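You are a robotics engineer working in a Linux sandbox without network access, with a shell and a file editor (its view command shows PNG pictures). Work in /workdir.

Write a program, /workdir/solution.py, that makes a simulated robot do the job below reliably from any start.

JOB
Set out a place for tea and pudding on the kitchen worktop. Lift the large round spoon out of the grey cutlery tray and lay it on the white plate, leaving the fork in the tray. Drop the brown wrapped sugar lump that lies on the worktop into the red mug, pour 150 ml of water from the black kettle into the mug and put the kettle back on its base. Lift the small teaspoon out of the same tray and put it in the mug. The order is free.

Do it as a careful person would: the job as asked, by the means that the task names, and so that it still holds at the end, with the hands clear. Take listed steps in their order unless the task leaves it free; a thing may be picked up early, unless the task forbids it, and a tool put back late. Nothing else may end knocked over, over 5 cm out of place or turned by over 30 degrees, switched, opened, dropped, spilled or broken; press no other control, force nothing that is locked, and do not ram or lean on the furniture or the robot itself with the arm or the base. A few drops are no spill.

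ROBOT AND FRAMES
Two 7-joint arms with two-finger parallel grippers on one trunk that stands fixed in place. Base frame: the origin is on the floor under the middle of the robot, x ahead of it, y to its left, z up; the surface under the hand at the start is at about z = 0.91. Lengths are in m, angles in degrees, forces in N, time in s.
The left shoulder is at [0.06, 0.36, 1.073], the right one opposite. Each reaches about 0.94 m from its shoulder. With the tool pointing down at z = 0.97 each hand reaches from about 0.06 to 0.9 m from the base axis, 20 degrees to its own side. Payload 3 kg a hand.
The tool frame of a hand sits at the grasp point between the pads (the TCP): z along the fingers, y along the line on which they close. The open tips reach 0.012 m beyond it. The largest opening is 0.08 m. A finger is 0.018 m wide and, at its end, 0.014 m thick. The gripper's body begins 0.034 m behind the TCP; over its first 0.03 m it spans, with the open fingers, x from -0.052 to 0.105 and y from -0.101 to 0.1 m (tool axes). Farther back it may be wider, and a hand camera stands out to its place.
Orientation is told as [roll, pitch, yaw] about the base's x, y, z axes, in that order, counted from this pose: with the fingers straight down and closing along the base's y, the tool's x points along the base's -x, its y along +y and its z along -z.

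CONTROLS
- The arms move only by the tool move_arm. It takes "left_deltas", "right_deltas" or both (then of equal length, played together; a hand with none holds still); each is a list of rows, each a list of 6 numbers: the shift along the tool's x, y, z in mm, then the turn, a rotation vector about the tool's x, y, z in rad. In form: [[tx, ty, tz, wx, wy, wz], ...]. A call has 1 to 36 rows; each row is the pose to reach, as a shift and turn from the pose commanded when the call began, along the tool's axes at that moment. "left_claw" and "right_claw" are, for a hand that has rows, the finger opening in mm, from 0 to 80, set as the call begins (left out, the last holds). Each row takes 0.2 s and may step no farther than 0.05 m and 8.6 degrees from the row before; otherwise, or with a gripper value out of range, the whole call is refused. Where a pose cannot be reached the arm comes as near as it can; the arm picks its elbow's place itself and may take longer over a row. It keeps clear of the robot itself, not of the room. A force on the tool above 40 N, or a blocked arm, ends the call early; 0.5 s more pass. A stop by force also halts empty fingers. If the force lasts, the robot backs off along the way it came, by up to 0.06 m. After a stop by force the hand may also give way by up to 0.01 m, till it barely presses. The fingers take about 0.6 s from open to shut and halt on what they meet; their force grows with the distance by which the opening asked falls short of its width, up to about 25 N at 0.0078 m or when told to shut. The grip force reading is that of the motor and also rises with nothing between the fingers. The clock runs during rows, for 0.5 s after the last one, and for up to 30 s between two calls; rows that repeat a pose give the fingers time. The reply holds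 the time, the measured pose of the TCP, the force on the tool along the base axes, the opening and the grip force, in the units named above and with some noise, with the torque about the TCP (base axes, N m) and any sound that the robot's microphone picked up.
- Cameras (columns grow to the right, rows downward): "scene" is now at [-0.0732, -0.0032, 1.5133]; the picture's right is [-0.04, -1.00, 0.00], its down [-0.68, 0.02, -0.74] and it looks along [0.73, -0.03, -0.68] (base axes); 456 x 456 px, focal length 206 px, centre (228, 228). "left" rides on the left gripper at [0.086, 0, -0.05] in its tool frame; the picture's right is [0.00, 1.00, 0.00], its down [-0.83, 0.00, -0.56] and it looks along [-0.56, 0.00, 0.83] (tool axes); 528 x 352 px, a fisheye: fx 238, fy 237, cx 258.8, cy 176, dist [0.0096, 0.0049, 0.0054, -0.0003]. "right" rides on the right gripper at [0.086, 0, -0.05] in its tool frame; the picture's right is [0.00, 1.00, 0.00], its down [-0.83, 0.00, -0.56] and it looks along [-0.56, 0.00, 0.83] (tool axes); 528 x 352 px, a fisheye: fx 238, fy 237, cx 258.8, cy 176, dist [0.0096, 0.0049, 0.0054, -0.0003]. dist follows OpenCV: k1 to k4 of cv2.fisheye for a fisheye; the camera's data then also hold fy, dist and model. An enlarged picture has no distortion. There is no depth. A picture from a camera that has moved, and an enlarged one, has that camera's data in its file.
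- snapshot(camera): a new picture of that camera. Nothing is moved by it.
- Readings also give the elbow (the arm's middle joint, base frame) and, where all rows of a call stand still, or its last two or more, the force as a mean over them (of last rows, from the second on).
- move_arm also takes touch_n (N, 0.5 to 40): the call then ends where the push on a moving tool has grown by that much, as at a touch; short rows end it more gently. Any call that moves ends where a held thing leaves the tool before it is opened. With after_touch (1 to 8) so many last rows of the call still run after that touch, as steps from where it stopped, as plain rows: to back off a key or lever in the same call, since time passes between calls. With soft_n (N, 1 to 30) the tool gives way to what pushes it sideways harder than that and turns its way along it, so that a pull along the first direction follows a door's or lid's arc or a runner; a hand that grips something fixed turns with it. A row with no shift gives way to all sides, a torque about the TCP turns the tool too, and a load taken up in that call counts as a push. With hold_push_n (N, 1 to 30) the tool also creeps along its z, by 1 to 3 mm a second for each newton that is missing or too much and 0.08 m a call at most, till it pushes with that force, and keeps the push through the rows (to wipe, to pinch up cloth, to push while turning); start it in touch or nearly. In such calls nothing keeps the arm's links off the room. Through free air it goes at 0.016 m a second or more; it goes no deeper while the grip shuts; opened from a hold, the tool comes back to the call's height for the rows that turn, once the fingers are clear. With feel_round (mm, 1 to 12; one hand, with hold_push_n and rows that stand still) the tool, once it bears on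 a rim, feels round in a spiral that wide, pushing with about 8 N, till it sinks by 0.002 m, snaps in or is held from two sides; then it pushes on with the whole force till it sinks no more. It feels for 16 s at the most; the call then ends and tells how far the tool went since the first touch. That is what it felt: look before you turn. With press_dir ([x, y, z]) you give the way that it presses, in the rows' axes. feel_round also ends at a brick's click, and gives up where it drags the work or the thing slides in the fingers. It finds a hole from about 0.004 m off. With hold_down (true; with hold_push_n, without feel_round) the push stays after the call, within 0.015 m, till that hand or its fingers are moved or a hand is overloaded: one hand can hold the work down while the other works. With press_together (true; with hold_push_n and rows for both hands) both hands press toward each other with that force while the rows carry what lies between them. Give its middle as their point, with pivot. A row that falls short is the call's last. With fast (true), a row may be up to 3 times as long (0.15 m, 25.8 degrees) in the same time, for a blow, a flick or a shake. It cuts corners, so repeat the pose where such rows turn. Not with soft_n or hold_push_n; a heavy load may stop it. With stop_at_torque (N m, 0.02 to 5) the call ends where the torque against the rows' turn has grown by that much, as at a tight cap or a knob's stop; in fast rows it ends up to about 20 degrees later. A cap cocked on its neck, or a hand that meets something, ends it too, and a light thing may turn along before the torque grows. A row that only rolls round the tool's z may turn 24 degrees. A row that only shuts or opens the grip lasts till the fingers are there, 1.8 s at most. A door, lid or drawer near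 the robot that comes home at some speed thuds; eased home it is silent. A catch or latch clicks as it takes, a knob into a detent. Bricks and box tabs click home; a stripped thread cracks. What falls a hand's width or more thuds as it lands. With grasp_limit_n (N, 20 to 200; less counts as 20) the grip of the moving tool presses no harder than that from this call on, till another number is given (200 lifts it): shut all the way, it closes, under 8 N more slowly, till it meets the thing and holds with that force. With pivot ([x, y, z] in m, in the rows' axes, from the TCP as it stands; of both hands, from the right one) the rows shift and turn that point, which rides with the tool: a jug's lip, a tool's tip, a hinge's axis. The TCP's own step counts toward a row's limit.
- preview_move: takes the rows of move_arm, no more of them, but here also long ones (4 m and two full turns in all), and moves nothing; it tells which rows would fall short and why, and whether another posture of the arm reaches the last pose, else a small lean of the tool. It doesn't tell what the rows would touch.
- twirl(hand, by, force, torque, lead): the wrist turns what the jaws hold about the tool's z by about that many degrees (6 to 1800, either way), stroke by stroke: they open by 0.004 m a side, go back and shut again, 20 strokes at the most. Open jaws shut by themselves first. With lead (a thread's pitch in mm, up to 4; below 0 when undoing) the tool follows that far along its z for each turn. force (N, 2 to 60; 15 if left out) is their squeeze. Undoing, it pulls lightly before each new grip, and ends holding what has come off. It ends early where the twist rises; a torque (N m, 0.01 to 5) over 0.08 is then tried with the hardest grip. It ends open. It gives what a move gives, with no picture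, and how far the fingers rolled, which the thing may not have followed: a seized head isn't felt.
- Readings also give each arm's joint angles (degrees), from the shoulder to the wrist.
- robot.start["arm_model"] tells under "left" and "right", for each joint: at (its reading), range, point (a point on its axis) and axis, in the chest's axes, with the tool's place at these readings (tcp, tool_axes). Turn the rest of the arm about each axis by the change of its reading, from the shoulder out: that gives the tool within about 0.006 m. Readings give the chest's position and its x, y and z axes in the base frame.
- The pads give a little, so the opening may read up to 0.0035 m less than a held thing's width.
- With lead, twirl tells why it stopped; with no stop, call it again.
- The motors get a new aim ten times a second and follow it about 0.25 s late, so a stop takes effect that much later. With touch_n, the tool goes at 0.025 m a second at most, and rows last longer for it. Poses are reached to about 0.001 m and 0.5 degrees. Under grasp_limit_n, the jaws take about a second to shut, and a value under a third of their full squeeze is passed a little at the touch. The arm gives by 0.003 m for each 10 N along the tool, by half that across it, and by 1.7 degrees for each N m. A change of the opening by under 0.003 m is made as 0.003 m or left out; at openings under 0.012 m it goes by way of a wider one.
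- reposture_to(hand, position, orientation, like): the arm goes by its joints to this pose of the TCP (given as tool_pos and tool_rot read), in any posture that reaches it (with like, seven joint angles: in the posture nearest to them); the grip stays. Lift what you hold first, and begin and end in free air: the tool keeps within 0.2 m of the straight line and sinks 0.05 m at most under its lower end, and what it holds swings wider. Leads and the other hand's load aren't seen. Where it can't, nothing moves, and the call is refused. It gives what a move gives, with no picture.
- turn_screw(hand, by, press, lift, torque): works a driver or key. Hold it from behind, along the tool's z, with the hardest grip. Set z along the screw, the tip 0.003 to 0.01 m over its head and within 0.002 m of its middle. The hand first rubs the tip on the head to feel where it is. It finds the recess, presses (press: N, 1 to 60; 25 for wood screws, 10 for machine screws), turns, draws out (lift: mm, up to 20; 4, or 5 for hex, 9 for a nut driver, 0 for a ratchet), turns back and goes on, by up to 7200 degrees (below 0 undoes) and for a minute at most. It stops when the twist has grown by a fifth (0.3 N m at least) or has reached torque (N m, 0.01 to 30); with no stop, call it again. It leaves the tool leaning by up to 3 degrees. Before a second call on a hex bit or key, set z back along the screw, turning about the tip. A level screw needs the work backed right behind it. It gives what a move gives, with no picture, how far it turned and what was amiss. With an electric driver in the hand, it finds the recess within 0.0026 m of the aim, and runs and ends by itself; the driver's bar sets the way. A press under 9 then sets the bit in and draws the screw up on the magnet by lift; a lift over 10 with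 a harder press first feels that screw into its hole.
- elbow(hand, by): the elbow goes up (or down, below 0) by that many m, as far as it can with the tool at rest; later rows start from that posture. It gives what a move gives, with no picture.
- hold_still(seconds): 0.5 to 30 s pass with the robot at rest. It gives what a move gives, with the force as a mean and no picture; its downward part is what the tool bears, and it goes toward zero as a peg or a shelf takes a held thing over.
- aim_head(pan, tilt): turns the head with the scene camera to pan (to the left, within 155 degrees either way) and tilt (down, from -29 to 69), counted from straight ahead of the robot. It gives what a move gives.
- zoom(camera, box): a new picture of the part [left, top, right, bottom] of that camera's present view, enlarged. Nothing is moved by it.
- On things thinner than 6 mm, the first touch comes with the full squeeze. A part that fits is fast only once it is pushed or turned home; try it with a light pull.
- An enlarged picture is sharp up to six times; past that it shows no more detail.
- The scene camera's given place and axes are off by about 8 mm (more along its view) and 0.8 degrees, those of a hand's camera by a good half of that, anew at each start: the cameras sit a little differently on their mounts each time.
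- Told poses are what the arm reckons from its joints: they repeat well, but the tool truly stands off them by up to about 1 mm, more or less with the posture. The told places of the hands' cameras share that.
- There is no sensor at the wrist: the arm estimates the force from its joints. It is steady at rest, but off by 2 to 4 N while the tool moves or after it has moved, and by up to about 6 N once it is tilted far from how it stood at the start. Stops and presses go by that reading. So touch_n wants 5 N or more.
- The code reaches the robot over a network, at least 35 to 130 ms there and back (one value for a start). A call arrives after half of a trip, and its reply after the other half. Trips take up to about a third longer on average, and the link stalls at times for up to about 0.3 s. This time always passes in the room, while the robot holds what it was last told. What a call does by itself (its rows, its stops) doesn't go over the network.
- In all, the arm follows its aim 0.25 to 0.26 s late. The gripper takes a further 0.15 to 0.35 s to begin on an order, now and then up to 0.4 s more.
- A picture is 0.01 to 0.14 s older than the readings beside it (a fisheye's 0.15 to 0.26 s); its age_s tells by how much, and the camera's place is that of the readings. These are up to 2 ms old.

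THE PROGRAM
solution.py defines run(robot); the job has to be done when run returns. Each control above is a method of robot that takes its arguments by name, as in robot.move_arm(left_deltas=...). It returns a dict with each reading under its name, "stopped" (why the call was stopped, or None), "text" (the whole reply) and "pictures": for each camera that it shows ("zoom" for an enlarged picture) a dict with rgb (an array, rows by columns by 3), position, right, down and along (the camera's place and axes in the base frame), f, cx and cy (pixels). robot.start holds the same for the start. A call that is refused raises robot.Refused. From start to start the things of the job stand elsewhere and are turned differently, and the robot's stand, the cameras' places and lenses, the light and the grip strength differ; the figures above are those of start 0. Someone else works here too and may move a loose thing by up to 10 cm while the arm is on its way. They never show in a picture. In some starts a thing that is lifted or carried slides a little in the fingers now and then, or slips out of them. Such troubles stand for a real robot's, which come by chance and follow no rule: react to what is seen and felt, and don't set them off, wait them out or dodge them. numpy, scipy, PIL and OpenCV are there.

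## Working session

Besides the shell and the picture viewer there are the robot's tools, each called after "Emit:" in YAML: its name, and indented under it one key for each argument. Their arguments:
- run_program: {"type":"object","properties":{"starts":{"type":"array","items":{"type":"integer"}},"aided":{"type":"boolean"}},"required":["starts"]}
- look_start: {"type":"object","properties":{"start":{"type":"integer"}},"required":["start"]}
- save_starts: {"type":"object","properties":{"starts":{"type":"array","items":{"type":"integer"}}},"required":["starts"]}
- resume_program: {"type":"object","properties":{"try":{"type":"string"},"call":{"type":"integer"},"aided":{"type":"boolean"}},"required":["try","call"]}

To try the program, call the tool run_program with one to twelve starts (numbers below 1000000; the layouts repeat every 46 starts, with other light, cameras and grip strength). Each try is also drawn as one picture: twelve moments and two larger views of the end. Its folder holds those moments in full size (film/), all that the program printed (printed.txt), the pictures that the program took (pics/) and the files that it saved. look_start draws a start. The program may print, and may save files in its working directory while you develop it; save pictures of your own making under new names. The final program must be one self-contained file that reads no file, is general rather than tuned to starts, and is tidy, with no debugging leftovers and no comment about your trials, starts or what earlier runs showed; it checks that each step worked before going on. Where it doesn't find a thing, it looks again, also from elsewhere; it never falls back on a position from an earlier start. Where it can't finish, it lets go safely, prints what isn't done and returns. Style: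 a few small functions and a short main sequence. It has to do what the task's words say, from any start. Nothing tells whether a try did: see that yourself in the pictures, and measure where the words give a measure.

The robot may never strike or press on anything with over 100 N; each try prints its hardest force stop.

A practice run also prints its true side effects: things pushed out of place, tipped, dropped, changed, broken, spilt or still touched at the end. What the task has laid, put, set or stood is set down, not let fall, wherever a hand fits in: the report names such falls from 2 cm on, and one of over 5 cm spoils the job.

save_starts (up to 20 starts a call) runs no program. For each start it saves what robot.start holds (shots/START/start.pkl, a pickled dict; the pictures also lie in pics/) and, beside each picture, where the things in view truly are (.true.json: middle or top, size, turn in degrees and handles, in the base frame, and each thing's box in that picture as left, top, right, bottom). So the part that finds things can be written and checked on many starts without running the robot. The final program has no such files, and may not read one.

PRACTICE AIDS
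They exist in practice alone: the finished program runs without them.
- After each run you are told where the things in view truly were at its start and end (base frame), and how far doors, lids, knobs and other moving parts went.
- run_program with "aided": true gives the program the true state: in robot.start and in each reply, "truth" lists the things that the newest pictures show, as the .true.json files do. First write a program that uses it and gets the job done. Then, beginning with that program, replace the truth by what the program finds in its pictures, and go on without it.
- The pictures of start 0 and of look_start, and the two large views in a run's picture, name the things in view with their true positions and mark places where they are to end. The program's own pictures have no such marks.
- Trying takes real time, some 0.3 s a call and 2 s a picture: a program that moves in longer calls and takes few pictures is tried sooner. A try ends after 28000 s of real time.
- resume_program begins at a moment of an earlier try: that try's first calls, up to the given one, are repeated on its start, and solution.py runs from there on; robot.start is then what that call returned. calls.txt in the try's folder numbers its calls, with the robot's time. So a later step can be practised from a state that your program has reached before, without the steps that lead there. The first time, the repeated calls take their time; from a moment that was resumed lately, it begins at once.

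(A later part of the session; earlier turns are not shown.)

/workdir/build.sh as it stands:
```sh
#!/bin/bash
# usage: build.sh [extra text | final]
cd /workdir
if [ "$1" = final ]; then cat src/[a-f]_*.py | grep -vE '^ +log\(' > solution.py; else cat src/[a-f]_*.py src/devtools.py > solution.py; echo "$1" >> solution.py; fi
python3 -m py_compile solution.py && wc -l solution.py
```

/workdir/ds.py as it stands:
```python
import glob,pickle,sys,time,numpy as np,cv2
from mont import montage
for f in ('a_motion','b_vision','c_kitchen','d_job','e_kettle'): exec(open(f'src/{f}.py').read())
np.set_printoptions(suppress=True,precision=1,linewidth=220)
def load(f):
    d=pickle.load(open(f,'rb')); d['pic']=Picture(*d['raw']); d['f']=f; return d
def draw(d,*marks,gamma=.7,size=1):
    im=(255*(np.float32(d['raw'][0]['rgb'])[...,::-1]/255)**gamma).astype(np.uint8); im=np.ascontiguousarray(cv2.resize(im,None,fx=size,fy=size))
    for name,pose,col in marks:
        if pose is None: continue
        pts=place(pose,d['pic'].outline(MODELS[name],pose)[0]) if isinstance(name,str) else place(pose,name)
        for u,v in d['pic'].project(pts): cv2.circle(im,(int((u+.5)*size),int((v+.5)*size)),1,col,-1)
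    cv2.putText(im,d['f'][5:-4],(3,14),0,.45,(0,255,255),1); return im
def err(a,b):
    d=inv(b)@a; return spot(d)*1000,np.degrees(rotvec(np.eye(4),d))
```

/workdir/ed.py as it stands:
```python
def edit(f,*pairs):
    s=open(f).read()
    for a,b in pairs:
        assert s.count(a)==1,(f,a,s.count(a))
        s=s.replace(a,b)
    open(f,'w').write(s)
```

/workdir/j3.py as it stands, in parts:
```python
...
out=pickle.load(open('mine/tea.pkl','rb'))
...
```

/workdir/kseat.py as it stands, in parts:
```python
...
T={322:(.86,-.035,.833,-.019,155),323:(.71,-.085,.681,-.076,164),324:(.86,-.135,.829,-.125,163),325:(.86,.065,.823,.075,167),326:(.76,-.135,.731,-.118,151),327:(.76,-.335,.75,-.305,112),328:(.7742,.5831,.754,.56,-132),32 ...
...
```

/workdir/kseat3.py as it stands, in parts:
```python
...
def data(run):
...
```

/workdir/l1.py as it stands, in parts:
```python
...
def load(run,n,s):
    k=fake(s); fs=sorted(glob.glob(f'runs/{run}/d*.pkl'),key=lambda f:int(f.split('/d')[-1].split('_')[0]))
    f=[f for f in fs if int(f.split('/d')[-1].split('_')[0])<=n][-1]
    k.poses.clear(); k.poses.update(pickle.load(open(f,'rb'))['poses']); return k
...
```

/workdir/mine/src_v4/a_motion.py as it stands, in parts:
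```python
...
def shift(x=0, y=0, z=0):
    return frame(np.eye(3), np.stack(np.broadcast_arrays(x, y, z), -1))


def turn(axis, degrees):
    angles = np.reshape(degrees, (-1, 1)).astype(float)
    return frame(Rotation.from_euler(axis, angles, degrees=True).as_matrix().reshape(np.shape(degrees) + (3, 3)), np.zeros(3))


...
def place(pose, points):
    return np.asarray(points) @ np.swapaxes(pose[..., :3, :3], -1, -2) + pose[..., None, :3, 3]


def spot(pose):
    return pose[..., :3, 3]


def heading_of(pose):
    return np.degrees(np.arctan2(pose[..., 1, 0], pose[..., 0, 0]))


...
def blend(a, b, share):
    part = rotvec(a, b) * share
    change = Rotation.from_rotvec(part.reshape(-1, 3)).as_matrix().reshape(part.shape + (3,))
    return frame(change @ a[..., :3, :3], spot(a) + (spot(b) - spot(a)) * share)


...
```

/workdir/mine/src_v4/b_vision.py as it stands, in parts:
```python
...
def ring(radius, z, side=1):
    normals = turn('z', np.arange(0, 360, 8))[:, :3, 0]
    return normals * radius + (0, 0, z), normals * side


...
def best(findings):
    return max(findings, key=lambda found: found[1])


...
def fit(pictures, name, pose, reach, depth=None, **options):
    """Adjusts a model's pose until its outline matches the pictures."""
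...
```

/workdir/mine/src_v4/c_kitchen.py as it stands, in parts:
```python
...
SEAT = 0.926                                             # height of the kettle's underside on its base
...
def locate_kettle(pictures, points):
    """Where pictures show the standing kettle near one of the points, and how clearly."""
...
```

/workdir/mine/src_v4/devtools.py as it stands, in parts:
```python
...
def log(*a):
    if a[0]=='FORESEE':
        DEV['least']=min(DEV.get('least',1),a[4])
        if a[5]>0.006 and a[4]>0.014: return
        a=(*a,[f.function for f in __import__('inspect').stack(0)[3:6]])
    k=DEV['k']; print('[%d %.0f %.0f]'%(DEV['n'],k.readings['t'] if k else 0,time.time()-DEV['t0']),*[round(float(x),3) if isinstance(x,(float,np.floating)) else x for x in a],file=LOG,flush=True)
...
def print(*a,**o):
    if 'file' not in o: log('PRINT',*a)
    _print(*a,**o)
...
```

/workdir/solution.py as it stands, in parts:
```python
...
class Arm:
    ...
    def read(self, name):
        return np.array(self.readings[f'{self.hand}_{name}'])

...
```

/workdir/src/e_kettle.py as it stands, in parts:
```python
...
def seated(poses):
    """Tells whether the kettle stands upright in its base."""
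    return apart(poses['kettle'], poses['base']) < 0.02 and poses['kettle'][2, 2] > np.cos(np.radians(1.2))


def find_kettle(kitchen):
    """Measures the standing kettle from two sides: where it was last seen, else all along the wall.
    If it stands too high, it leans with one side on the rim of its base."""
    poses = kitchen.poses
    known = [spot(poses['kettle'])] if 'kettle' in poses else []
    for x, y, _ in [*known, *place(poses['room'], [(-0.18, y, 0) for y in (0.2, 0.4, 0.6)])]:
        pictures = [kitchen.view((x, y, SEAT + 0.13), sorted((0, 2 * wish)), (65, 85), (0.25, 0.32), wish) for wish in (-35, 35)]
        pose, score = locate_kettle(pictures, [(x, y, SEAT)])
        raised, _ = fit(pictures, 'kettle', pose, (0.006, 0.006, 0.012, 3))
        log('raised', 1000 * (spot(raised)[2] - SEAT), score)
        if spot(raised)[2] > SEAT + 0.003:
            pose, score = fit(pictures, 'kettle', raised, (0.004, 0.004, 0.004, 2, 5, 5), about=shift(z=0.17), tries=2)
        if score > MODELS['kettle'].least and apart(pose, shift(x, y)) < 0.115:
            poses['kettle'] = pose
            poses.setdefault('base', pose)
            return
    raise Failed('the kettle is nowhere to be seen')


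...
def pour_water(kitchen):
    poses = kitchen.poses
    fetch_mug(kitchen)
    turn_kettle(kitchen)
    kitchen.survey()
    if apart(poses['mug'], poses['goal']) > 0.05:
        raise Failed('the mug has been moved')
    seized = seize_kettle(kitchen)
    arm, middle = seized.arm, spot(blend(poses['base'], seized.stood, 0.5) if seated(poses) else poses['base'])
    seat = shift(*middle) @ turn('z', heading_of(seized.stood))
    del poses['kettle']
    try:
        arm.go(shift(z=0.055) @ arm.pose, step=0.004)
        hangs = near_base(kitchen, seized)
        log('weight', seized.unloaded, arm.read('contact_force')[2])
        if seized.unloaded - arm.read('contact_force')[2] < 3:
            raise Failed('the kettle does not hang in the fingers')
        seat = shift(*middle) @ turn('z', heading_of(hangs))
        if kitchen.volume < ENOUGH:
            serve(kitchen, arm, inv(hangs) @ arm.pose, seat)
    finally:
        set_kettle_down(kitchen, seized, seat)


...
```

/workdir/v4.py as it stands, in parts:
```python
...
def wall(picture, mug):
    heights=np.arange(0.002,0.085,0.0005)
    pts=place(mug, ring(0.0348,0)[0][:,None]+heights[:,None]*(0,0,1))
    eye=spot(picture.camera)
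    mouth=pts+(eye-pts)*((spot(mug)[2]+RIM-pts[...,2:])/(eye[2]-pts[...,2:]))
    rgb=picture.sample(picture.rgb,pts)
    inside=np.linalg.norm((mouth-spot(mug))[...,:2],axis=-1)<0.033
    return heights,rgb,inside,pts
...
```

Emit:
run_program:
  starts: [340,336]
  aided: true

```text
start 340: the program ran to its end; ended at 574 s after 297 calls; force stops 0; side effects: mug was pushed out of place; picture: runs/062_start340/film.png
truly, at the start (base frame, m): spoon middle [0.6, 0.225, 0.917], turned 0.0 degrees; side plate middle [0.632, 0.041, 0.921], turned 77.0 degrees; wrapped sugar lump middle [0.671, -0.308, 0.916], turned -35.0 degrees; mug middle [0.542, -0.175, 0.956], turned -7.0 degrees; kettle middle [0.866, -0.064, 1.03], turned -78.0 degrees; teaspoon middle [0.6, 0.315, 0.917], turned 0.0 degrees; spoon tray middle [0.6, 0.28, 0.925], turned 90.0 degrees; fork middle [0.6, 0.365, 0.917], turned 0.0 degrees
truly, at the end (base frame, m): spoon middle [0.6, 0.225, 0.917], turned 0.0 degrees; side plate middle [0.632, 0.041, 0.921], turned 77.0 degrees; wrapped sugar lump middle [0.671, -0.308, 0.916], turned -35.0 degrees; mug middle [0.56, -0.117, 0.956], turned -4.0 degrees; kettle middle [0.836, -0.026, 1.03], turned 154.0 degrees; teaspoon middle [0.6, 0.315, 0.917], turned 0.0 degrees; kettle lid middle [0.859, -0.037, 1.136], turned to -0.0 degrees (shut 0.0, open 82.0); kettle base middle [0.859, -0.035, 0.921], turned -78.0 degrees; kettle switch middle [0.854, 0.068, 0.948], turned to 0.0 degrees (shut 0.0, open 14.0); cutlery drawer middle [0.648, -0.14, 0.797], slid to 0.0 (shut 0.0, open 0.42)
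truly, parts that move: kettle lid turns from 0 (shut) to 82 (open) degrees: -0 at the start, -0 to -0 on the way, -0 at the end; kettle switch turns from 0 (shut) to 14 (open) degrees: 0 at the start, 0 to 0 on the way, 0 at the end; cutlery drawer slides from 0 (shut) to 420 (open) mm: 0 at the start, 0 to 0 on the way, 0 at the end; portion drawer slides from 0 (shut) to 420 (open) mm: 0 at the start, 0 to 0 on the way, 0 at the end; dishwasher start key slides from 0 (shut) to 3 (open) mm: -0 at the start, -0 to -0 on the way, -0 at the end; dishwasher rinse key slides from 0 (shut) to 3 (open) mm: -0 at the start, -0 to -0 on the way, -0 at the end; dishwasher quick key slides from 0 (shut) to 3 (open) mm: -0 at the start, -0 to -0 on the way, -0 at the end; dishwasher eco key slides from 0 (shut) to 3 (open) mm: -0 at the start, -0 to -0 on the way, -0 at the end
the fingers missed the kettle

start 336: the program ran to its end; ended at 345 s after 178 calls; force stops 0; side effects: none; picture: runs/062_start336/film.png
truly, at the start (base frame, m): spoon middle [0.5, 0.125, 0.917], turned 0.0 degrees; side plate middle [0.46, -0.06, 0.921], turned 0.0 degrees; wrapped sugar lump middle [0.531, -0.247, 0.916], turned -62.0 degrees; mug middle [0.385, -0.247, 0.956], turned -12.0 degrees; kettle middle [0.766, -0.164, 1.03], turned -78.0 degrees; teaspoon middle [0.5, 0.215, 0.917], turned 0.0 degrees; kettle lid middle [0.761, -0.139, 1.136], turned to -0.0 degrees (shut 0.0, open 82.0); kettle switch middle [0.68, -0.207, 0.948], turned to 0.0 degrees (shut 0.0, open 14.0); spoon tray middle [0.5, 0.18, 0.925], turned 90.0 degrees
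truly, at the end (base frame, m): spoon middle [0.5, 0.125, 0.917], turned 0.0 degrees; side plate middle [0.46, -0.06, 0.921], turned 0.0 degrees; mug middle [0.427, -0.221, 0.956], turned -13.0 degrees; kettle middle [0.745, -0.127, 1.032], turned 142.0 degrees; teaspoon middle [0.5, 0.215, 0.917], turned 0.0 degrees; kettle lid middle [0.761, -0.138, 1.139], turned to -0.0 degrees (shut 0.0, open 82.0); kettle base middle [0.76, -0.135, 0.921], turned -78.0 degrees; cutlery drawer middle [0.548, -0.24, 0.797], slid to 0.0 (shut 0.0, open 0.42); kettle switch middle [0.786, -0.042, 0.948], turned to 0.0 degrees (shut 0.0, open 14.0); portion drawer middle [0.543, -0.24, 0.673], slid to 0.0 (shut 0.0, open 0.42)
truly, parts that move: kettle lid turns from 0 (shut) to 82 (open) degrees: -0 at the start, -0 to -0 on the way, -0 at the end; kettle switch turns from 0 (shut) to 14 (open) degrees: 0 at the start, 0 to 0 on the way, 0 at the end; tap lever turns from 0 (shut) to 28 (open) degrees: -0 at the start, -0 to -0 on the way, -0 at the end; cutlery drawer slides from 0 (shut) to 420 (open) mm: 0 at the start, 0 to 0 on the way, 0 at the end; portion drawer slides from 0 (shut) to 420 (open) mm: 0 at the start, 0 to 0 on the way, 0 at the end; dishwasher rinse key slides from 0 (shut) to 3 (open) mm: -0 at the start, -0 to -0 on the way, -0 at the end; dishwasher quick key slides from 0 (shut) to 3 (open) mm: -0 at the start, -0 to -0 on the way, -0 at the end; dishwasher power key slides from 0 (shut) to 3 (open) mm: -0 at the start, -0 to -0 on the way, -0 at the end
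```

```bash
cd /workdir; for d in $(ls -d runs/062*); do echo == $d; grep -E "BIAS|near base|stands|seized|\] ok|PRINT|STOP|\] kettle|TEXT|raised|choose (turn|lift)" $d/log.txt | cut -c1-170; done
```

```text
== runs/062_start336
[15 15 21] survey [0.89, 0.69, 0.57, 0.83] plate [-0.6 -1.7  0. ] tray [-3.3 -1.6  0. ] sugar [13.5 -0.4  0. ] mug [ 0.8 -1.4  0. ] kettle [ 9.7 14.7  0. ]
[46 69 71] raised 0.164 0.657
[46 69 71] kettle 0.65 err [ 0.7 -4.2  0. ] rot [ 0.   0.  -0.2] z 0.926 base [0.76, -0.135, 0.921] true [ 760.2 -135.3  925.9]
[46 69 91] choose turn the kettle right [-0.05, 1.01, -0.05, 0.94, -0.05, 1.1] [-102.97, 28.34, 51.12, 11.48, -0.88] 14s
[65 132 141] raised -1.312 0.645
[65 132 141] kettle 0.66 err [ 1.  -0.3  0. ] rot [ 0.   0.  -0.7] z 0.926 base [0.76, -0.135, 0.921] true [ 757.1 -136.2  925.9]
[65 132 144] choose turn the kettle right [1.55, 1.57] [-34.8, 62.65, 1.79, 1.65, 0.6] 2s
[80 166 177] raised 0.136 0.671
[80 166 177] kettle 0.67 err [1.  3.8 0. ] rot [0.  0.  0.3] z 0.926 base [0.76, -0.135, 0.921] true [ 758.  -135.5  926. ]
[85 177 185] survey [0.89, 0.69, 0.37, 0.82] plate [-0.6 -1.7  0. ] tray [-3.3 -1.6  0. ] sugar [13.5 -0.4  0. ] mug [-0.9 -1.1  0. ] kettle [1.  3.8 0. ]
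[85 177 189] choose lift the kettle right [-0.09, 1.52] [-7.29, 102.43, -1.0, -0.15, 0.02, 0.0] 3s
[94 196 202] seized 0.54 err [0.4 3.7 0.5] rot [ 0.   0.  -0.5]
[97 201 208] near base err [-0.1  3.7  0.9] rot [ 0.   0.2 -0.1] true tilt [3.3 1. ] on base [-15.8  -2.9  53.7] force [ -3.1   2.  -11.9]
[97 201 208] BIAS [-15.5  -0.8]
[100 205 214] near base err [-0.   3.6  0.5] rot [ 0.   0.2 -0. ] true tilt [3.3 1.1] on base [-15.9  -2.9  54.4] force [ -3.   2. -12.]
[103 210 220] near base err [0.8 4.  1. ] rot [ 0.3 -0.4  0. ] true tilt [0.6 0.1] on base [-20.3  -1.3  18.7] force [ -2.    1.3 -11.5]
[107 215 228] near base err [-1.3  2.9  2.1] rot [0.1 0.5 0.4] true tilt [-0.3  0.1] on base [-18.3  -1.4  11.3] force [-7.2  2.2 16.9]
[107 215 228] stands [-0.2 -0.3  7.8] [-0.3 -0.3  0. ]
[118 232 246] raised 2.219 0.61
[118 232 246] kettle 0.62 err [-2.  -0.3 -4.1] rot [ -2.2   2.8 -13.1] z 0.926 base [0.76, -0.135, 0.921] true [ 738.5 -134.4  930.2]
[118 232 246] ok True [0.721, -0.118, 1.035]
[124 244 254] survey [0.89, 0.68, 0.36, 0.82] plate [-0.6 -1.7  0. ] tray [-3.3 -1.6  0. ] sugar [13.5 -0.4  0. ] mug [-0.9 -1.1  0. ] kettle [-2.  -0.3 -4.1]
[135 260 272] raised 3.92 0.605
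[135 260 272] kettle 0.66 err [ 0.8  2.3 -0.4] rot [-0.4  0.1 -0.6] z 0.93 base [0.76, -0.135, 0.921] true [ 738.5 -134.4  930.2]
[140 279 290] survey [0.89, 0.68, 0.36, 0.82] plate [-0.6 -1.7  0. ] tray [-3.3 -1.6  0. ] sugar [13.5 -0.4  0. ] mug [-0.7 -0.7  0. ] kettle [ 0.8  2.3 -0.4]
[140 279 293] choose lift the kettle right [-0.09, 1.52] [-7.45, 106.38, -1.0, -0.05, 0.07, 0.02] 3s
[149 298 305] seized 0.54 err [-1.1  3.5 -0.1] rot [ 0.   0.9 -0.2]
[152 303 310] near base err [-2.   3.2 -0. ] rot [ 0.   1.2 -0. ] true tilt [6.4 2.8] on base [-34.   -1.4  60.8] force [ -0.6   2.3 -10.4]
[152 303 310] BIAS [ 10.  -11.9]
[155 306 315] near base err [-2.2  2.7 -0.2] rot [-0.2  1.3  0. ] true tilt [6.5 3. ] on base [-35.   -1.6  62.2] force [ -0.6   2.6 -11.5]
[158 312 320] near base err [1.1 3.6 2.1] rot [ 0.3 -0.5 -0.2] true tilt [1.4 0.2] on base [  4.9 -10.7  21.1] force [-2.6  2.6 -9.4]
[162 318 325] near base err [-0.9  3.4  0.1] rot [0.2 0.8 0. ] true tilt [-1.9  0.2] on base [ 11.4 -14.8   9.2] force [-4.1  6.1  0.2]
[162 318 325] stands [-5.6  0.7  5.3] [-1.9 -1.9 -0.6]
[178 345 347] raised 2.153 0.641
[178 345 347] kettle 0.65 err [ 8.3  1.7 -3.3] rot [-0.8 -3.1  0.7] z 0.926 base [0.76, -0.135, 0.921] true [ 771.6 -149.6  929.7]
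[178 345 347] ok True [0.745, -0.127, 1.032]
== runs/062_start340
[16 16 23] survey [0.87, 0.63, 0.56, 0.86] plate [-0.2  5.4  0. ] tray [-6.3 -0.6  0. ] sugar [-11.3   1.3   0. ] mug [-0.9  2.8  0. ] kettle [ 3.4 14.1  0. ]
[50 73 76] raised -0.953 0.657
[50 73 76] kettle 0.66 err [-1.6 -6.3  0. ] rot [0.  0.  0.4] z 0.926 base [0.86, -0.035, 0.921] true [860.2 -35.3 925.9]
[50 73 84] choose turn the kettle right [-0.08, 1.22] [-87.46, 37.44, 50.58, 4.92, -0.53] 2s
[81 141 140] raised 1.343 0.617
[81 141 140] kettle 0.62 err [ 2.5 -0.5  0. ] rot [ 0.   0.  -0.8] z 0.926 base [0.86, -0.035, 0.921] true [856.9 -37.9 926. ]
[81 141 143] choose turn the kettle right [1.56, 1.58] [-17.31, 40.28, -0.85, 0.56, -0.46] 2s
[109 202 192] raised 0.174 0.646
[109 202 192] kettle 0.65 err [3.  0.6 0. ] rot [ 0.   0.  -1.2] z 0.926 base [0.86, -0.035, 0.921] true [856.2 -37.5 926. ]
[115 216 202] survey [0.87, 0.63, 0.56, 0.86] plate [-0.2  5.4  0. ] tray [-6.3 -0.6  0. ] sugar [-11.3   1.3   0. ] mug [-2.1  0.2  0. ] kettle [3.  0.6 0. ]
[115 216 205] choose lift the kettle right [1.45, 1.52] [0.64, 137.43, 1.0, -0.04, 0.06, 0.03] 3s
[126 240 224] seized 0.55 err [-0.3  2.8 -1.8] rot [0.  0.  0.1]
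[129 246 230] near base err [3.7 3.7 0. ] rot [-0.  -1.8 -0.8] true tilt [ 1.3 -0.1] on base [-9.8 -0.4 53.3] force [ -1.5  -1.4 -12.5]
[129 246 230] BIAS [-15.5  -0.8]
[132 248 234] near base err [ 2.1  3.2 -2.4] rot [ 0.  -0.6 -0.5] true tilt [ 1.4 -0.1] on base [-9.9 -0.5 53.2] force [ -1.5  -1.5 -12.4]
[135 253 240] near base err [-0.5  4.  -0.4] rot [ 0.3  0.  -0.7] true tilt [-0.6  0.2] on base [-17.8  -0.5  20.5] force [  0.5  -0.9 -11.2]
[139 258 246] near base err [-3.3  3.3  1.2] rot [-0.   1.  -0.3] true tilt [-1.1  0. ] on base [-19.4  -0.1  12.2] force [-4.6  0.  11.5]
[139 258 246] stands [-1.3 -0.2  7. ] [-0.  -1.  -0.5]
[159 296 277] raised 6.183 0.528
[159 296 277] kettle 0.56 err [6.2 6.8 0.8] rot [  1.6   1.2 -62.7] z 0.932 base [0.86, -0.035, 0.921] true [835.  -33.6 930.4]
[166 314 287] survey [0.87, 0.63, 0.56, 0.86] plate [-0.2  5.4  0. ] tray [-6.3 -0.6  0. ] sugar [-11.3   1.3   0. ] mug [-2.1  0.2  0. ] kettle [6.2 6.8 0.8]
[179 336 307] raised 5.202 0.548
[179 336 308] kettle 0.62 err [ 4.2 -0.2 -1.2] rot [-0.7  0.  -1.1] z 0.929 base [0.86, -0.035, 0.921] true [835.  -33.6 930.4]
[179 336 315] choose turn the kettle right [1.56, 1.57] [-24.16, 59.4, 1.49, -2.14, 0.07] 2s
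[194 374 343] raised 4.775 0.58
[194 374 343] kettle 0.62 err [ 2.3  3.2 -0.6] rot [  0.1   1.2 -24. ] z 0.93 base [0.86, -0.035, 0.921] true [836.9 -30.9 930.7]
[194 374 346] choose turn the kettle left [1.56, 1.55] [19.37, 44.99, -6.76, -1.39, -0.98] 2s
[203 403 364] PRINT the fingers missed the kettle
[217 424 386] raised 1.978 0.652
[217 424 386] kettle 0.65 err [ 3.3 -0.5  0. ] rot [0.  0.  0.4] z 0.926 base [0.86, -0.035, 0.921] true [856.9 -35.2 925.9]
[217 424 386] ok True [0.83, -0.025, 1.03]
[224 439 395] survey [0.87, 0.63, 0.58, 0.86] plate [-0.2  5.4  0. ] tray [-6.3 -0.6  0. ] sugar [-11.3   1.3   0. ] mug [-2.1  0.5  0. ] kettle [ 3.3 -0.5  0. ]
[237 458 412] raised -2.152 0.642
[237 458 412] kettle 0.66 err [4.  2.5 0. ] rot [ 0.   0.  -0.8] z 0.926 base [0.86, -0.035, 0.921] true [856.9 -35.2 925.9]
[237 458 419] choose turn the kettle right [1.57, 1.57] [-9.85, 74.97, -2.78, -0.18, 0.97] 2s
[252 494 447] raised 0.41 0.642
[252 494 447] kettle 0.64 err [3.1 3.1 0. ] rot [ 0.   0.  -0.4] z 0.926 base [0.86, -0.035, 0.921] true [859.1 -32.5 926. ]
[261 514 460] survey [0.87, 0.63, 0.56, 0.86] plate [-0.2  5.4  0. ] tray [-6.3 -0.6  0. ] sugar [-11.3   1.3   0. ] mug [-2.2  0.3  0. ] kettle [3.1 3.1 0. ]
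[261 514 464] choose lift the kettle right [1.32, 1.52] [2.8, 123.39, 1.0, -0.14, 0.09, 0.04] 3s
[273 537 480] seized 0.52 err [ 3.5  3.1 -1.1] rot [ 0.   0.  -0.8]
[276 543 486] near base err [2.6 4.5 0.7] rot [ 0.1 -1.  -0.9] true tilt [ 0.7 -0.2] on base [-5.8  4.8 53.6] force [  0.7  -0.3 -14.1]
[276 543 486] BIAS [ 10.  -11.9]
[279 546 490] near base err [3.6 4.3 0.8] rot [ 0.1 -1.2 -0.9] true tilt [ 0.7 -0.2] on base [-5.8  4.8 53.6] force [  0.6  -0.2 -13.9]
[282 550 495] near base err [ 2.7  3.8 -0.3] rot [ 0.  -0.4 -0.8] true tilt [ 0.  -0.3] on base [ 6.7 -7.4 19.9] force [ -1.3  -1.1 -12.3]
[286 556 501] near base err [ 1.8  3.  -0.5] rot [-0.  -0.2 -0.6] true tilt [-2.1  0.5] on base [ 9.6 -9.9  7.7] force [-4.6  2.9 -0.5]
[286 556 501] stands [-2.1 -0.8  3.7] [-1.3 -1.5  0.2]
[297 574 518] raised 0.381 0.634
[297 574 518] kettle 0.63 err [3.5 3.3 0. ] rot [ 0.   0.  -0.1] z 0.926 base [0.859, -0.035, 0.921] true [861.8 -39.3 926. ]
[297 574 518] ok True [0.836, -0.026, 1.03]
```

```bash
cd /workdir && export OMP_NUM_THREADS=1 OPENBLAS_NUM_THREADS=1 && cat > kseat5.py <<'E'
from kseat3 import *
def test(tag,ps,pose):
    pose,sc=fit(ps,'kettle',pose,(.012,.012,0,6)); out=[]
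    for _ in range(2):
        f,s3=fit(ps,'kettle',pose,(.006,.006,.009,3,5,5),about=shift(z=.17),first=1500); f,s3=fit(ps,'kettle',f,(.002,.002,.002,1,2,2),about=shift(z=.17),first=200)
        z,t=1000*(spot(f)[2]-SEAT),np.degrees(np.arccos(f[2,2])); out.append('z %4.1f tilt %.1f gain %.3f top %4.1f'%(z,t,s3-sc,z+76*np.radians(t)))
    print(tag,'%.2f'%sc,' | '.join(out),flush=True)
for run in ('runs/062_start336','runs/062_start340'):
    ds_=[load(f) for f in sorted(glob.glob(run+'/d*_view.pkl'))]
    ds_=[d for d in ds_ if abs(d['tools'][d['camera']][2,2])<.55 and d['true']['kettle'] is not None]
    for a,b in zip(ds_[::2],ds_[1::2]):
        t=b['true']['kettle']; p0=shift(*spot(t@shift(z=.15))[:2],SEAT)@turn('z',heading_of(t))
        test('%s true z %.1f'%(b['f'][14:22],1000*(spot(t)[2]-SEAT)),[a['pic'],b['pic']],p0)
E61={334:(.635,-.118,150),335:(.729,-.223,158),336:(.737,-.114,133),337:(.782,-.067,145),338:(.83,.06,-170),339:(.729,-.225,162),340:(.831,-.023,150),341:(.833,-.02,146),342:(.835,.028,147),343:(.681,-.074,158),344:(.781,-.072,162),345:(.88,.025,158)}
for run,(x,y,h) in [(f'runs/059_start{s}',v[2:]) for s,v in T.items()]+[(f'runs/061_start{s}',v) for s,v in E61.items()]:
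    P,a,b,zs,fs=data(run); test(run[5:],[P(b-2),P(b-1)],shift(x,y,SEAT)@turn('z',h)@shift(-.0296))
E
time python3 kseat5.py
```

```text
336/d046 true z 0.0 0.66 z  0.2 tilt 0.8 gain 0.004 top  1.3 | z -0.1 tilt 0.8 gain 0.002 top  1.0
336/d077 true z 0.0 0.57 z -1.0 tilt 1.0 gain 0.014 top  0.3 | z -1.1 tilt 2.1 gain 0.013 top  1.7
336/d118 true z 4.2 0.60 z  3.5 tilt 3.8 gain 0.058 top  8.5 | z  4.2 tilt 3.3 gain 0.061 top  8.6
336/d135 true z 4.2 0.60 z  3.8 tilt 3.3 gain 0.067 top  8.2 | z  3.8 tilt 3.3 gain 0.063 top  8.1
336/d178 true z 3.7 0.64 z  2.2 tilt 3.6 gain 0.020 top  6.9 | z  4.5 tilt 2.4 gain 0.022 top  7.7
340/d099 true z 0.0 0.57 z -0.3 tilt 1.8 gain 0.007 top  2.1 | z -0.5 tilt 2.8 gain 0.005 top  3.2
340/d189 true z 4.7 0.52 z  2.5 tilt 2.6 gain 0.026 top  5.9 | z  3.0 tilt 2.2 gain 0.023 top  5.9
340/d237 true z 0.0 0.64 z -1.1 tilt 1.2 gain 0.012 top  0.4 | z -1.2 tilt 1.2 gain 0.012 top  0.4
340/d293 true z 0.0 0.58 z  0.8 tilt 1.9 gain 0.008 top  3.3 | z  1.4 tilt 2.8 gain -0.000 top  5.1
059_start322 0.65 z  0.0 tilt 0.5 gain 0.007 top  0.8 | z -0.2 tilt 0.4 gain 0.008 top  0.4
059_start323 0.69 z -0.2 tilt 0.7 gain 0.001 top  0.8 | z -0.2 tilt 0.6 gain 0.003 top  0.7
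059_start324 0.65 z -0.1 tilt 2.3 gain 0.003 top  3.0 | z -0.1 tilt 2.4 gain 0.003 top  3.0
059_start325 0.56 z  4.4 tilt 2.6 gain 0.067 top  7.8 | z  4.5 tilt 2.7 gain 0.066 top  8.0
059_start326 0.67 z -0.5 tilt 1.1 gain 0.002 top  1.0 | z -0.5 tilt 0.9 gain 0.001 top  0.8
059_start327 0.70 z  1.9 tilt 0.7 gain 0.010 top  2.9 | z  1.7 tilt 1.0 gain 0.011 top  3.1
059_start328 0.64 z  1.6 tilt 1.5 gain 0.006 top  3.6 | z  1.6 tilt 1.1 gain 0.005 top  3.1
059_start329 0.64 z  1.4 tilt 1.5 gain 0.023 top  3.4 | z  1.3 tilt 1.6 gain 0.027 top  3.4
059_start330 0.61 z  0.2 tilt 0.4 gain -0.002 top  0.8 | z  0.4 tilt 0.5 gain -0.001 top  1.0
059_start331 0.63 z  0.2 tilt 1.5 gain 0.003 top  2.2 | z  0.6 tilt 1.2 gain 0.002 top  2.2
059_start332 0.64 z  1.1 tilt 0.8 gain -0.003 top  2.1 | z  0.8 tilt 0.7 gain -0.001 top  1.7
059_start333 0.63 z  1.0 tilt 0.6 gain -0.000 top  1.8 | z  1.5 tilt 0.4 gain 0.001 top  2.0
061_start334 0.65 z -0.6 tilt 1.0 gain 0.007 top  0.8 | z -0.9 tilt 0.5 gain 0.006 top -0.2
061_start335 0.64 z  1.0 tilt 1.7 gain 0.003 top  3.2 | z  0.8 tilt 1.3 gain -0.002 top  2.5
061_start336 0.69 z -0.5 tilt 0.4 gain -0.000 top  0.0 | z  0.1 tilt 0.7 gain -0.002 top  1.1
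061_start337 0.64 z -0.6 tilt 0.1 gain 0.005 top -0.5 | z -1.3 tilt 0.5 gain 0.009 top -0.7
061_start338 0.60 z  0.1 tilt 1.1 gain 0.006 top  1.5 | z -0.1 tilt 1.0 gain 0.009 top  1.2
061_start339 0.66 z  0.8 tilt 0.7 gain 0.008 top  1.7 | z  0.8 tilt 0.8 gain 0.007 top  1.8
061_start340 0.64 z  0.1 tilt 0.6 gain 0.000 top  0.8 | z  0.1 tilt 0.2 gain 0.001 top  0.4
061_start341 0.66 z  1.4 tilt 2.6 gain 0.006 top  4.8 | z  0.2 tilt 1.1 gain 0.002 top  1.7
061_start342 0.65 z  0.7 tilt 1.1 gain 0.009 top  2.2 | z  0.7 tilt 1.4 gain 0.007 top  2.5
061_start343 0.65 z  0.6 tilt 1.4 gain -0.000 top  2.4 | z  0.2 tilt 1.4 gain 0.001 top  2.1
061_start344 0.62 z  0.8 tilt 1.0 gain 0.007 top  2.1 | z  0.5 tilt 0.8 gain 0.009 top  1.6
061_start345 0.65 z -0.1 tilt 1.1 gain 0.003 top  1.4 | z  0.6 tilt 0.9 gain 0.003 top  1.8
real	1m3.987s
user	1m10.269s
sys	0m2.442s
```

```bash
cd /workdir && export OMP_NUM_THREADS=1 OPENBLAS_NUM_THREADS=1 && PYTHONPATH=. python3 - <<'E'
from ed import edit
edit('src/e_kettle.py',
('''def find_kettle(kitchen):
    """Measures the standing kettle from two sides: where it was last seen, else all along the wall.
    If it stands too high, it leans with one side on the rim of its base."""
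''','''def with_lean(pictures, pose, score):
    """Corrects the finding of an upright kettle if one side of its foot stands on the rim of its base."""
    free, options = pose, dict(about=shift(z=0.17), first=300)
    for reach in ((0.006, 0.006, 0.009, 3, 5, 5), (0.002, 0.002, 0.002, 1, 2, 2)):
        free, _ = fit(pictures, 'kettle', free, reach, tries=2, **options)
    log('raised', 1000 * (place(free, ring(0.076, 0)[0])[:, 2].max() - SEAT), score)
    if place(free, ring(0.076, 0)[0])[:, 2].max() < SEAT + 0.0056:
        return pose, score
    return best(fit(pictures, 'kettle', turned, (0.005, 0.005, 0.003, 6, 2, 2), rounds=14, **options)
                for turned in free @ turn('z', np.arange(0, 360, 10)))


def find_kettle(kitchen):
    """Measures the standing kettle from two sides: where it was last seen, else all along the wall."""
'''),
('''        pose, score = locate_kettle(pictures, [(x, y, SEAT)])
        raised, _ = fit(pictures, 'kettle', pose, (0.006, 0.006, 0.012, 3))
        log('raised', 1000 * (spot(raised)[2] - SEAT), score)
        if spot(raised)[2] > SEAT + 0.003:
            pose, score = fit(pictures, 'kettle', raised, (0.004, 0.004, 0.004, 2, 5, 5), about=shift(z=0.17), tries=2)
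''','''        pose, score = with_lean(pictures, *locate_kettle(pictures, [(x, y, SEAT)]))
'''),
('''    arm, middle = seized.arm, spot(blend(poses['base'], seized.stood, 0.5) if seated(poses) else poses['base'])
    seat = shift(*middle) @ turn('z', heading_of(seized.stood))
''','''    arm, middle = seized.arm, (spot(poses['base']) + spot(seized.stood)) / 2 if seated(poses) else spot(poses['base'])
    seat = shift(*middle) @ turn('z', heading_of(seized.stood))
'''))
E
cat > kseat6.py <<'E'
from kseat3 import *
import ds; ds.log=lambda *a:print('   ',a[0],'%.1f %.2f'%a[1:],end=' ')
for run,ns in (('runs/062_start336',(46,65,80,118,135,178)),('runs/062_start340',(50,81,109,159,179,194,217,237,252,297))):
    for n in ns:
        a,b=[load(f) for f in sorted(glob.glob(run+'/d*_view.pkl')) if int(f.split('/d')[-1][:3])<=n][-2:]
        t=b['true']['kettle']; ps=[a['pic'],b['pic']]; r=locate_kettle(ps,[(*spot(t)[:2],SEAT)]); t0=time.time(); p,sc=with_lean(ps,*r)
        print(run[-3:],n,'true z %.1f'%(1000*(spot(t)[2]-SEAT)),'-> %.2f tilt %.1f'%(sc,np.degrees(np.arccos(min(1,p[2,2])))),*err(p,t),'%.1fs'%(time.time()-t0),flush=True)
E
time python3 kseat6.py
```

```text
    raised 1.0 0.66 336 46 true z 0.0 -> 0.66 tilt 0.0 [ 1.1 -3.5  0. ] [ 0.   0.  -0.2] 1.3s
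    raised -0.5 0.64 336 65 true z 0.0 -> 0.64 tilt 0.0 [ 1.  -0.2  0. ] [ 0.   0.  -0.8] 1.2s
    raised 0.4 0.67 336 80 true z 0.0 -> 0.67 tilt 0.0 [1.1 3.9 0. ] [0.  0.  0.3] 1.2s
    raised 6.7 0.61 336 118 true z 4.2 -> 0.66 tilt 3.6 [ 1.7  2.4 -0.2] [-0.5 -0.3 -0.8] 8.3s
    raised 8.4 0.60 336 135 true z 4.2 -> 0.67 tilt 3.3 [ 0.9  2.3 -0.5] [-0.5  0.1 -0.6] 8.2s
    raised 6.6 0.64 336 178 true z 3.7 -> 0.66 tilt 2.3 [4.  3.2 0.4] [-0.2 -0.8  0.7] 8.7s
    raised 0.3 0.65 340 50 true z 0.0 -> 0.65 tilt 0.0 [-1.5 -6.4  0. ] [0.  0.  1.4] 1.2s
    raised 1.9 0.62 340 81 true z 0.0 -> 0.62 tilt 0.0 [ 2.6 -0.8  0. ] [ 0.   0.  -0.7] 1.3s
    raised 1.0 0.65 340 109 true z 0.0 -> 0.65 tilt 0.0 [3.  0.5 0. ] [ 0.   0.  -1.2] 1.2s
    raised 9.6 0.52 340 159 true z 4.4 -> 0.63 tilt 3.2 [ 2.7 -0.3  1.5] [-0.3  0.3 -0.2] 8.5s
    raised 7.9 0.55 340 179 true z 4.4 -> 0.62 tilt 4.2 [ 5.7  0.9 -1.7] [-0.2 -0.7 -1. ] 8.8s
    raised 8.5 0.58 340 194 true z 4.7 -> 0.65 tilt 3.4 [3.3 1.5 0.2] [-0.4  0.4  0.4] 8.6s
    raised 3.2 0.65 340 217 true z 0.0 -> 0.65 tilt 0.0 [ 3.4 -0.7  0. ] [0.  0.  0.6] 1.3s
    raised -1.5 0.64 340 237 true z 0.0 -> 0.64 tilt 0.0 [4.2 4.2 0. ] [ 0.  0. -1.] 1.3s
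    raised 1.3 0.64 340 252 true z 0.0 -> 0.64 tilt 0.0 [3.1 3.2 0. ] [ 0.   0.  -0.4] 1.5s
    raised -0.2 0.63 340 297 true z 0.0 -> 0.63 tilt 0.0 [3.5 3.2 0. ] [ 0.   0.  -0.1] 1.3s
real	2m26.053s
user	2m41.123s
sys	0m6.179s
```

```bash
cd /workdir && ./build.sh final && cp solution.py mine/final_v5.py && wc -l solution.py && grep -n "log(" solution.py | head; grep -n "truth\|open(\|pickle\|imwrite\|savez" solution.py | head; python3 -c "import ast;ast.parse(open('solution.py').read());print('ok')"; python3 -m pyflakes solution.py 2>&1 | head; diff mine/final_v4.py solution.py
```

```text
1352 solution.py
1352 solution.py
491:        r, g, b = np.moveaxis(np.log(self.rgb + 12), -1, 0)
855:    most, usual = np.nanpercentile(np.log(r / g), (97, 50))
1206:    blue = np.where(shown & (g > 0.5 * np.nanpercentile(g[shown], 90)), np.log(b / r), np.nan)
ok
python3.13: No module named pyflakes
1007c1007
< VOLUME = 150                                     # ml
---
> VOLUME, ENOUGH = 150, 140                        # ml: the aim, and the least that counts as poured
1082a1083,1098
> def seated(poses):
>     """Tells whether the kettle stands upright in its base."""
>     return apart(poses['kettle'], poses['base']) < 0.02 and poses['kettle'][2, 2] > np.cos(np.radians(1.2))
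> 
> 
> def with_lean(pictures, pose, score):
>     """Corrects the finding of an upright kettle if one side of its foot stands on the rim of its base."""
>     free, options = pose, dict(about=shift(z=0.17), first=300)
>     for reach in ((0.006, 0.006, 0.009, 3, 5, 5), (0.002, 0.002, 0.002, 1, 2, 2)):
>         free, _ = fit(pictures, 'kettle', free, reach, tries=2, **options)
>     if place(free, ring(0.076, 0)[0])[:, 2].max() < SEAT + 0.0056:
>         return pose, score
>     return best(fit(pictures, 'kettle', turned, (0.005, 0.005, 0.003, 6, 2, 2), rounds=14, **options)
>                 for turned in free @ turn('z', np.arange(0, 360, 10)))
> 
> 
1089c1105
<         pose, score = locate_kettle(pictures, [(x, y, SEAT)])
---
>         pose, score = with_lean(pictures, *locate_kettle(pictures, [(x, y, SEAT)]))
1236,1237c1252
<     """Lowers the kettle until it sits within the rim of its base, as low as before, and lets go.
<     Where it has come to stand on the rim, it leans toward the middle."""
---
>     """Lowers the kettle onto its base until it stands there as it did before, and lets go."""
1239c1254
<     for rise in (0, 0.025, 0.025, 0.025):
---
>     for rise in (0, 0.02, 0.02):
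1244,1247c1259,1260
<         arm.move(near_base(kitchen, seized) @ seized.grasp, step=0.002, swing=2, touch_n=14)
<         stands = kitchen.poses['kettle'] = near_base(kitchen, seized)
<         sits = apart(stands, seat) < 0.009 and spot(stands)[2] < spot(seat)[2] + 0.0025
<         if sits:
---
>         kitchen.poses['kettle'] = near_base(kitchen, seized)
>         if np.linalg.norm(spot(kitchen.poses['kettle']) - spot(seat)) < 0.009:
1249c1262
<         seat = shift(*0.08 * stands[:2, 2]) @ seat
---
>     arm.move(shift(z=-0.002) @ arm.pose)
1251,1252d1263
<     if not sits:
<         raise Failed('the kettle does not sit in its base')
1280,1281c1291,1292
<     arm, off = seized.arm, (spot(poses['base']) - spot(seized.stood))[:2]
<     seat = shift(*off * (0.5 if np.linalg.norm(off) < 0.015 else 1)) @ seized.stood
---
>     arm, middle = seized.arm, (spot(poses['base']) + spot(seized.stood)) / 2 if seated(poses) else spot(poses['base'])
>     seat = shift(*middle) @ turn('z', heading_of(seized.stood))
1288,1289c1299,1301
<         seat = seat @ turn('z', heading_of(inv(seat) @ hangs))
<         serve(kitchen, arm, inv(hangs) @ arm.pose, seat)
---
>         seat = shift(*middle) @ turn('z', heading_of(hangs))
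>         if kitchen.volume < ENOUGH:
>             serve(kitchen, arm, inv(hangs) @ arm.pose, seat)
1295,1296c1307,1308
<     """Tells whether the level last read was right, and the kettle stands on its base."""
<     if kitchen.volume > VOLUME - 10:
---
>     """Tells whether the level last read was right, and the kettle is back in its base."""
>     if kitchen.volume >= ENOUGH:
1298c1310
<         return apart(kitchen.poses['kettle'], kitchen.poses['base']) < 0.02
---
>         return seated(kitchen.poses)
```

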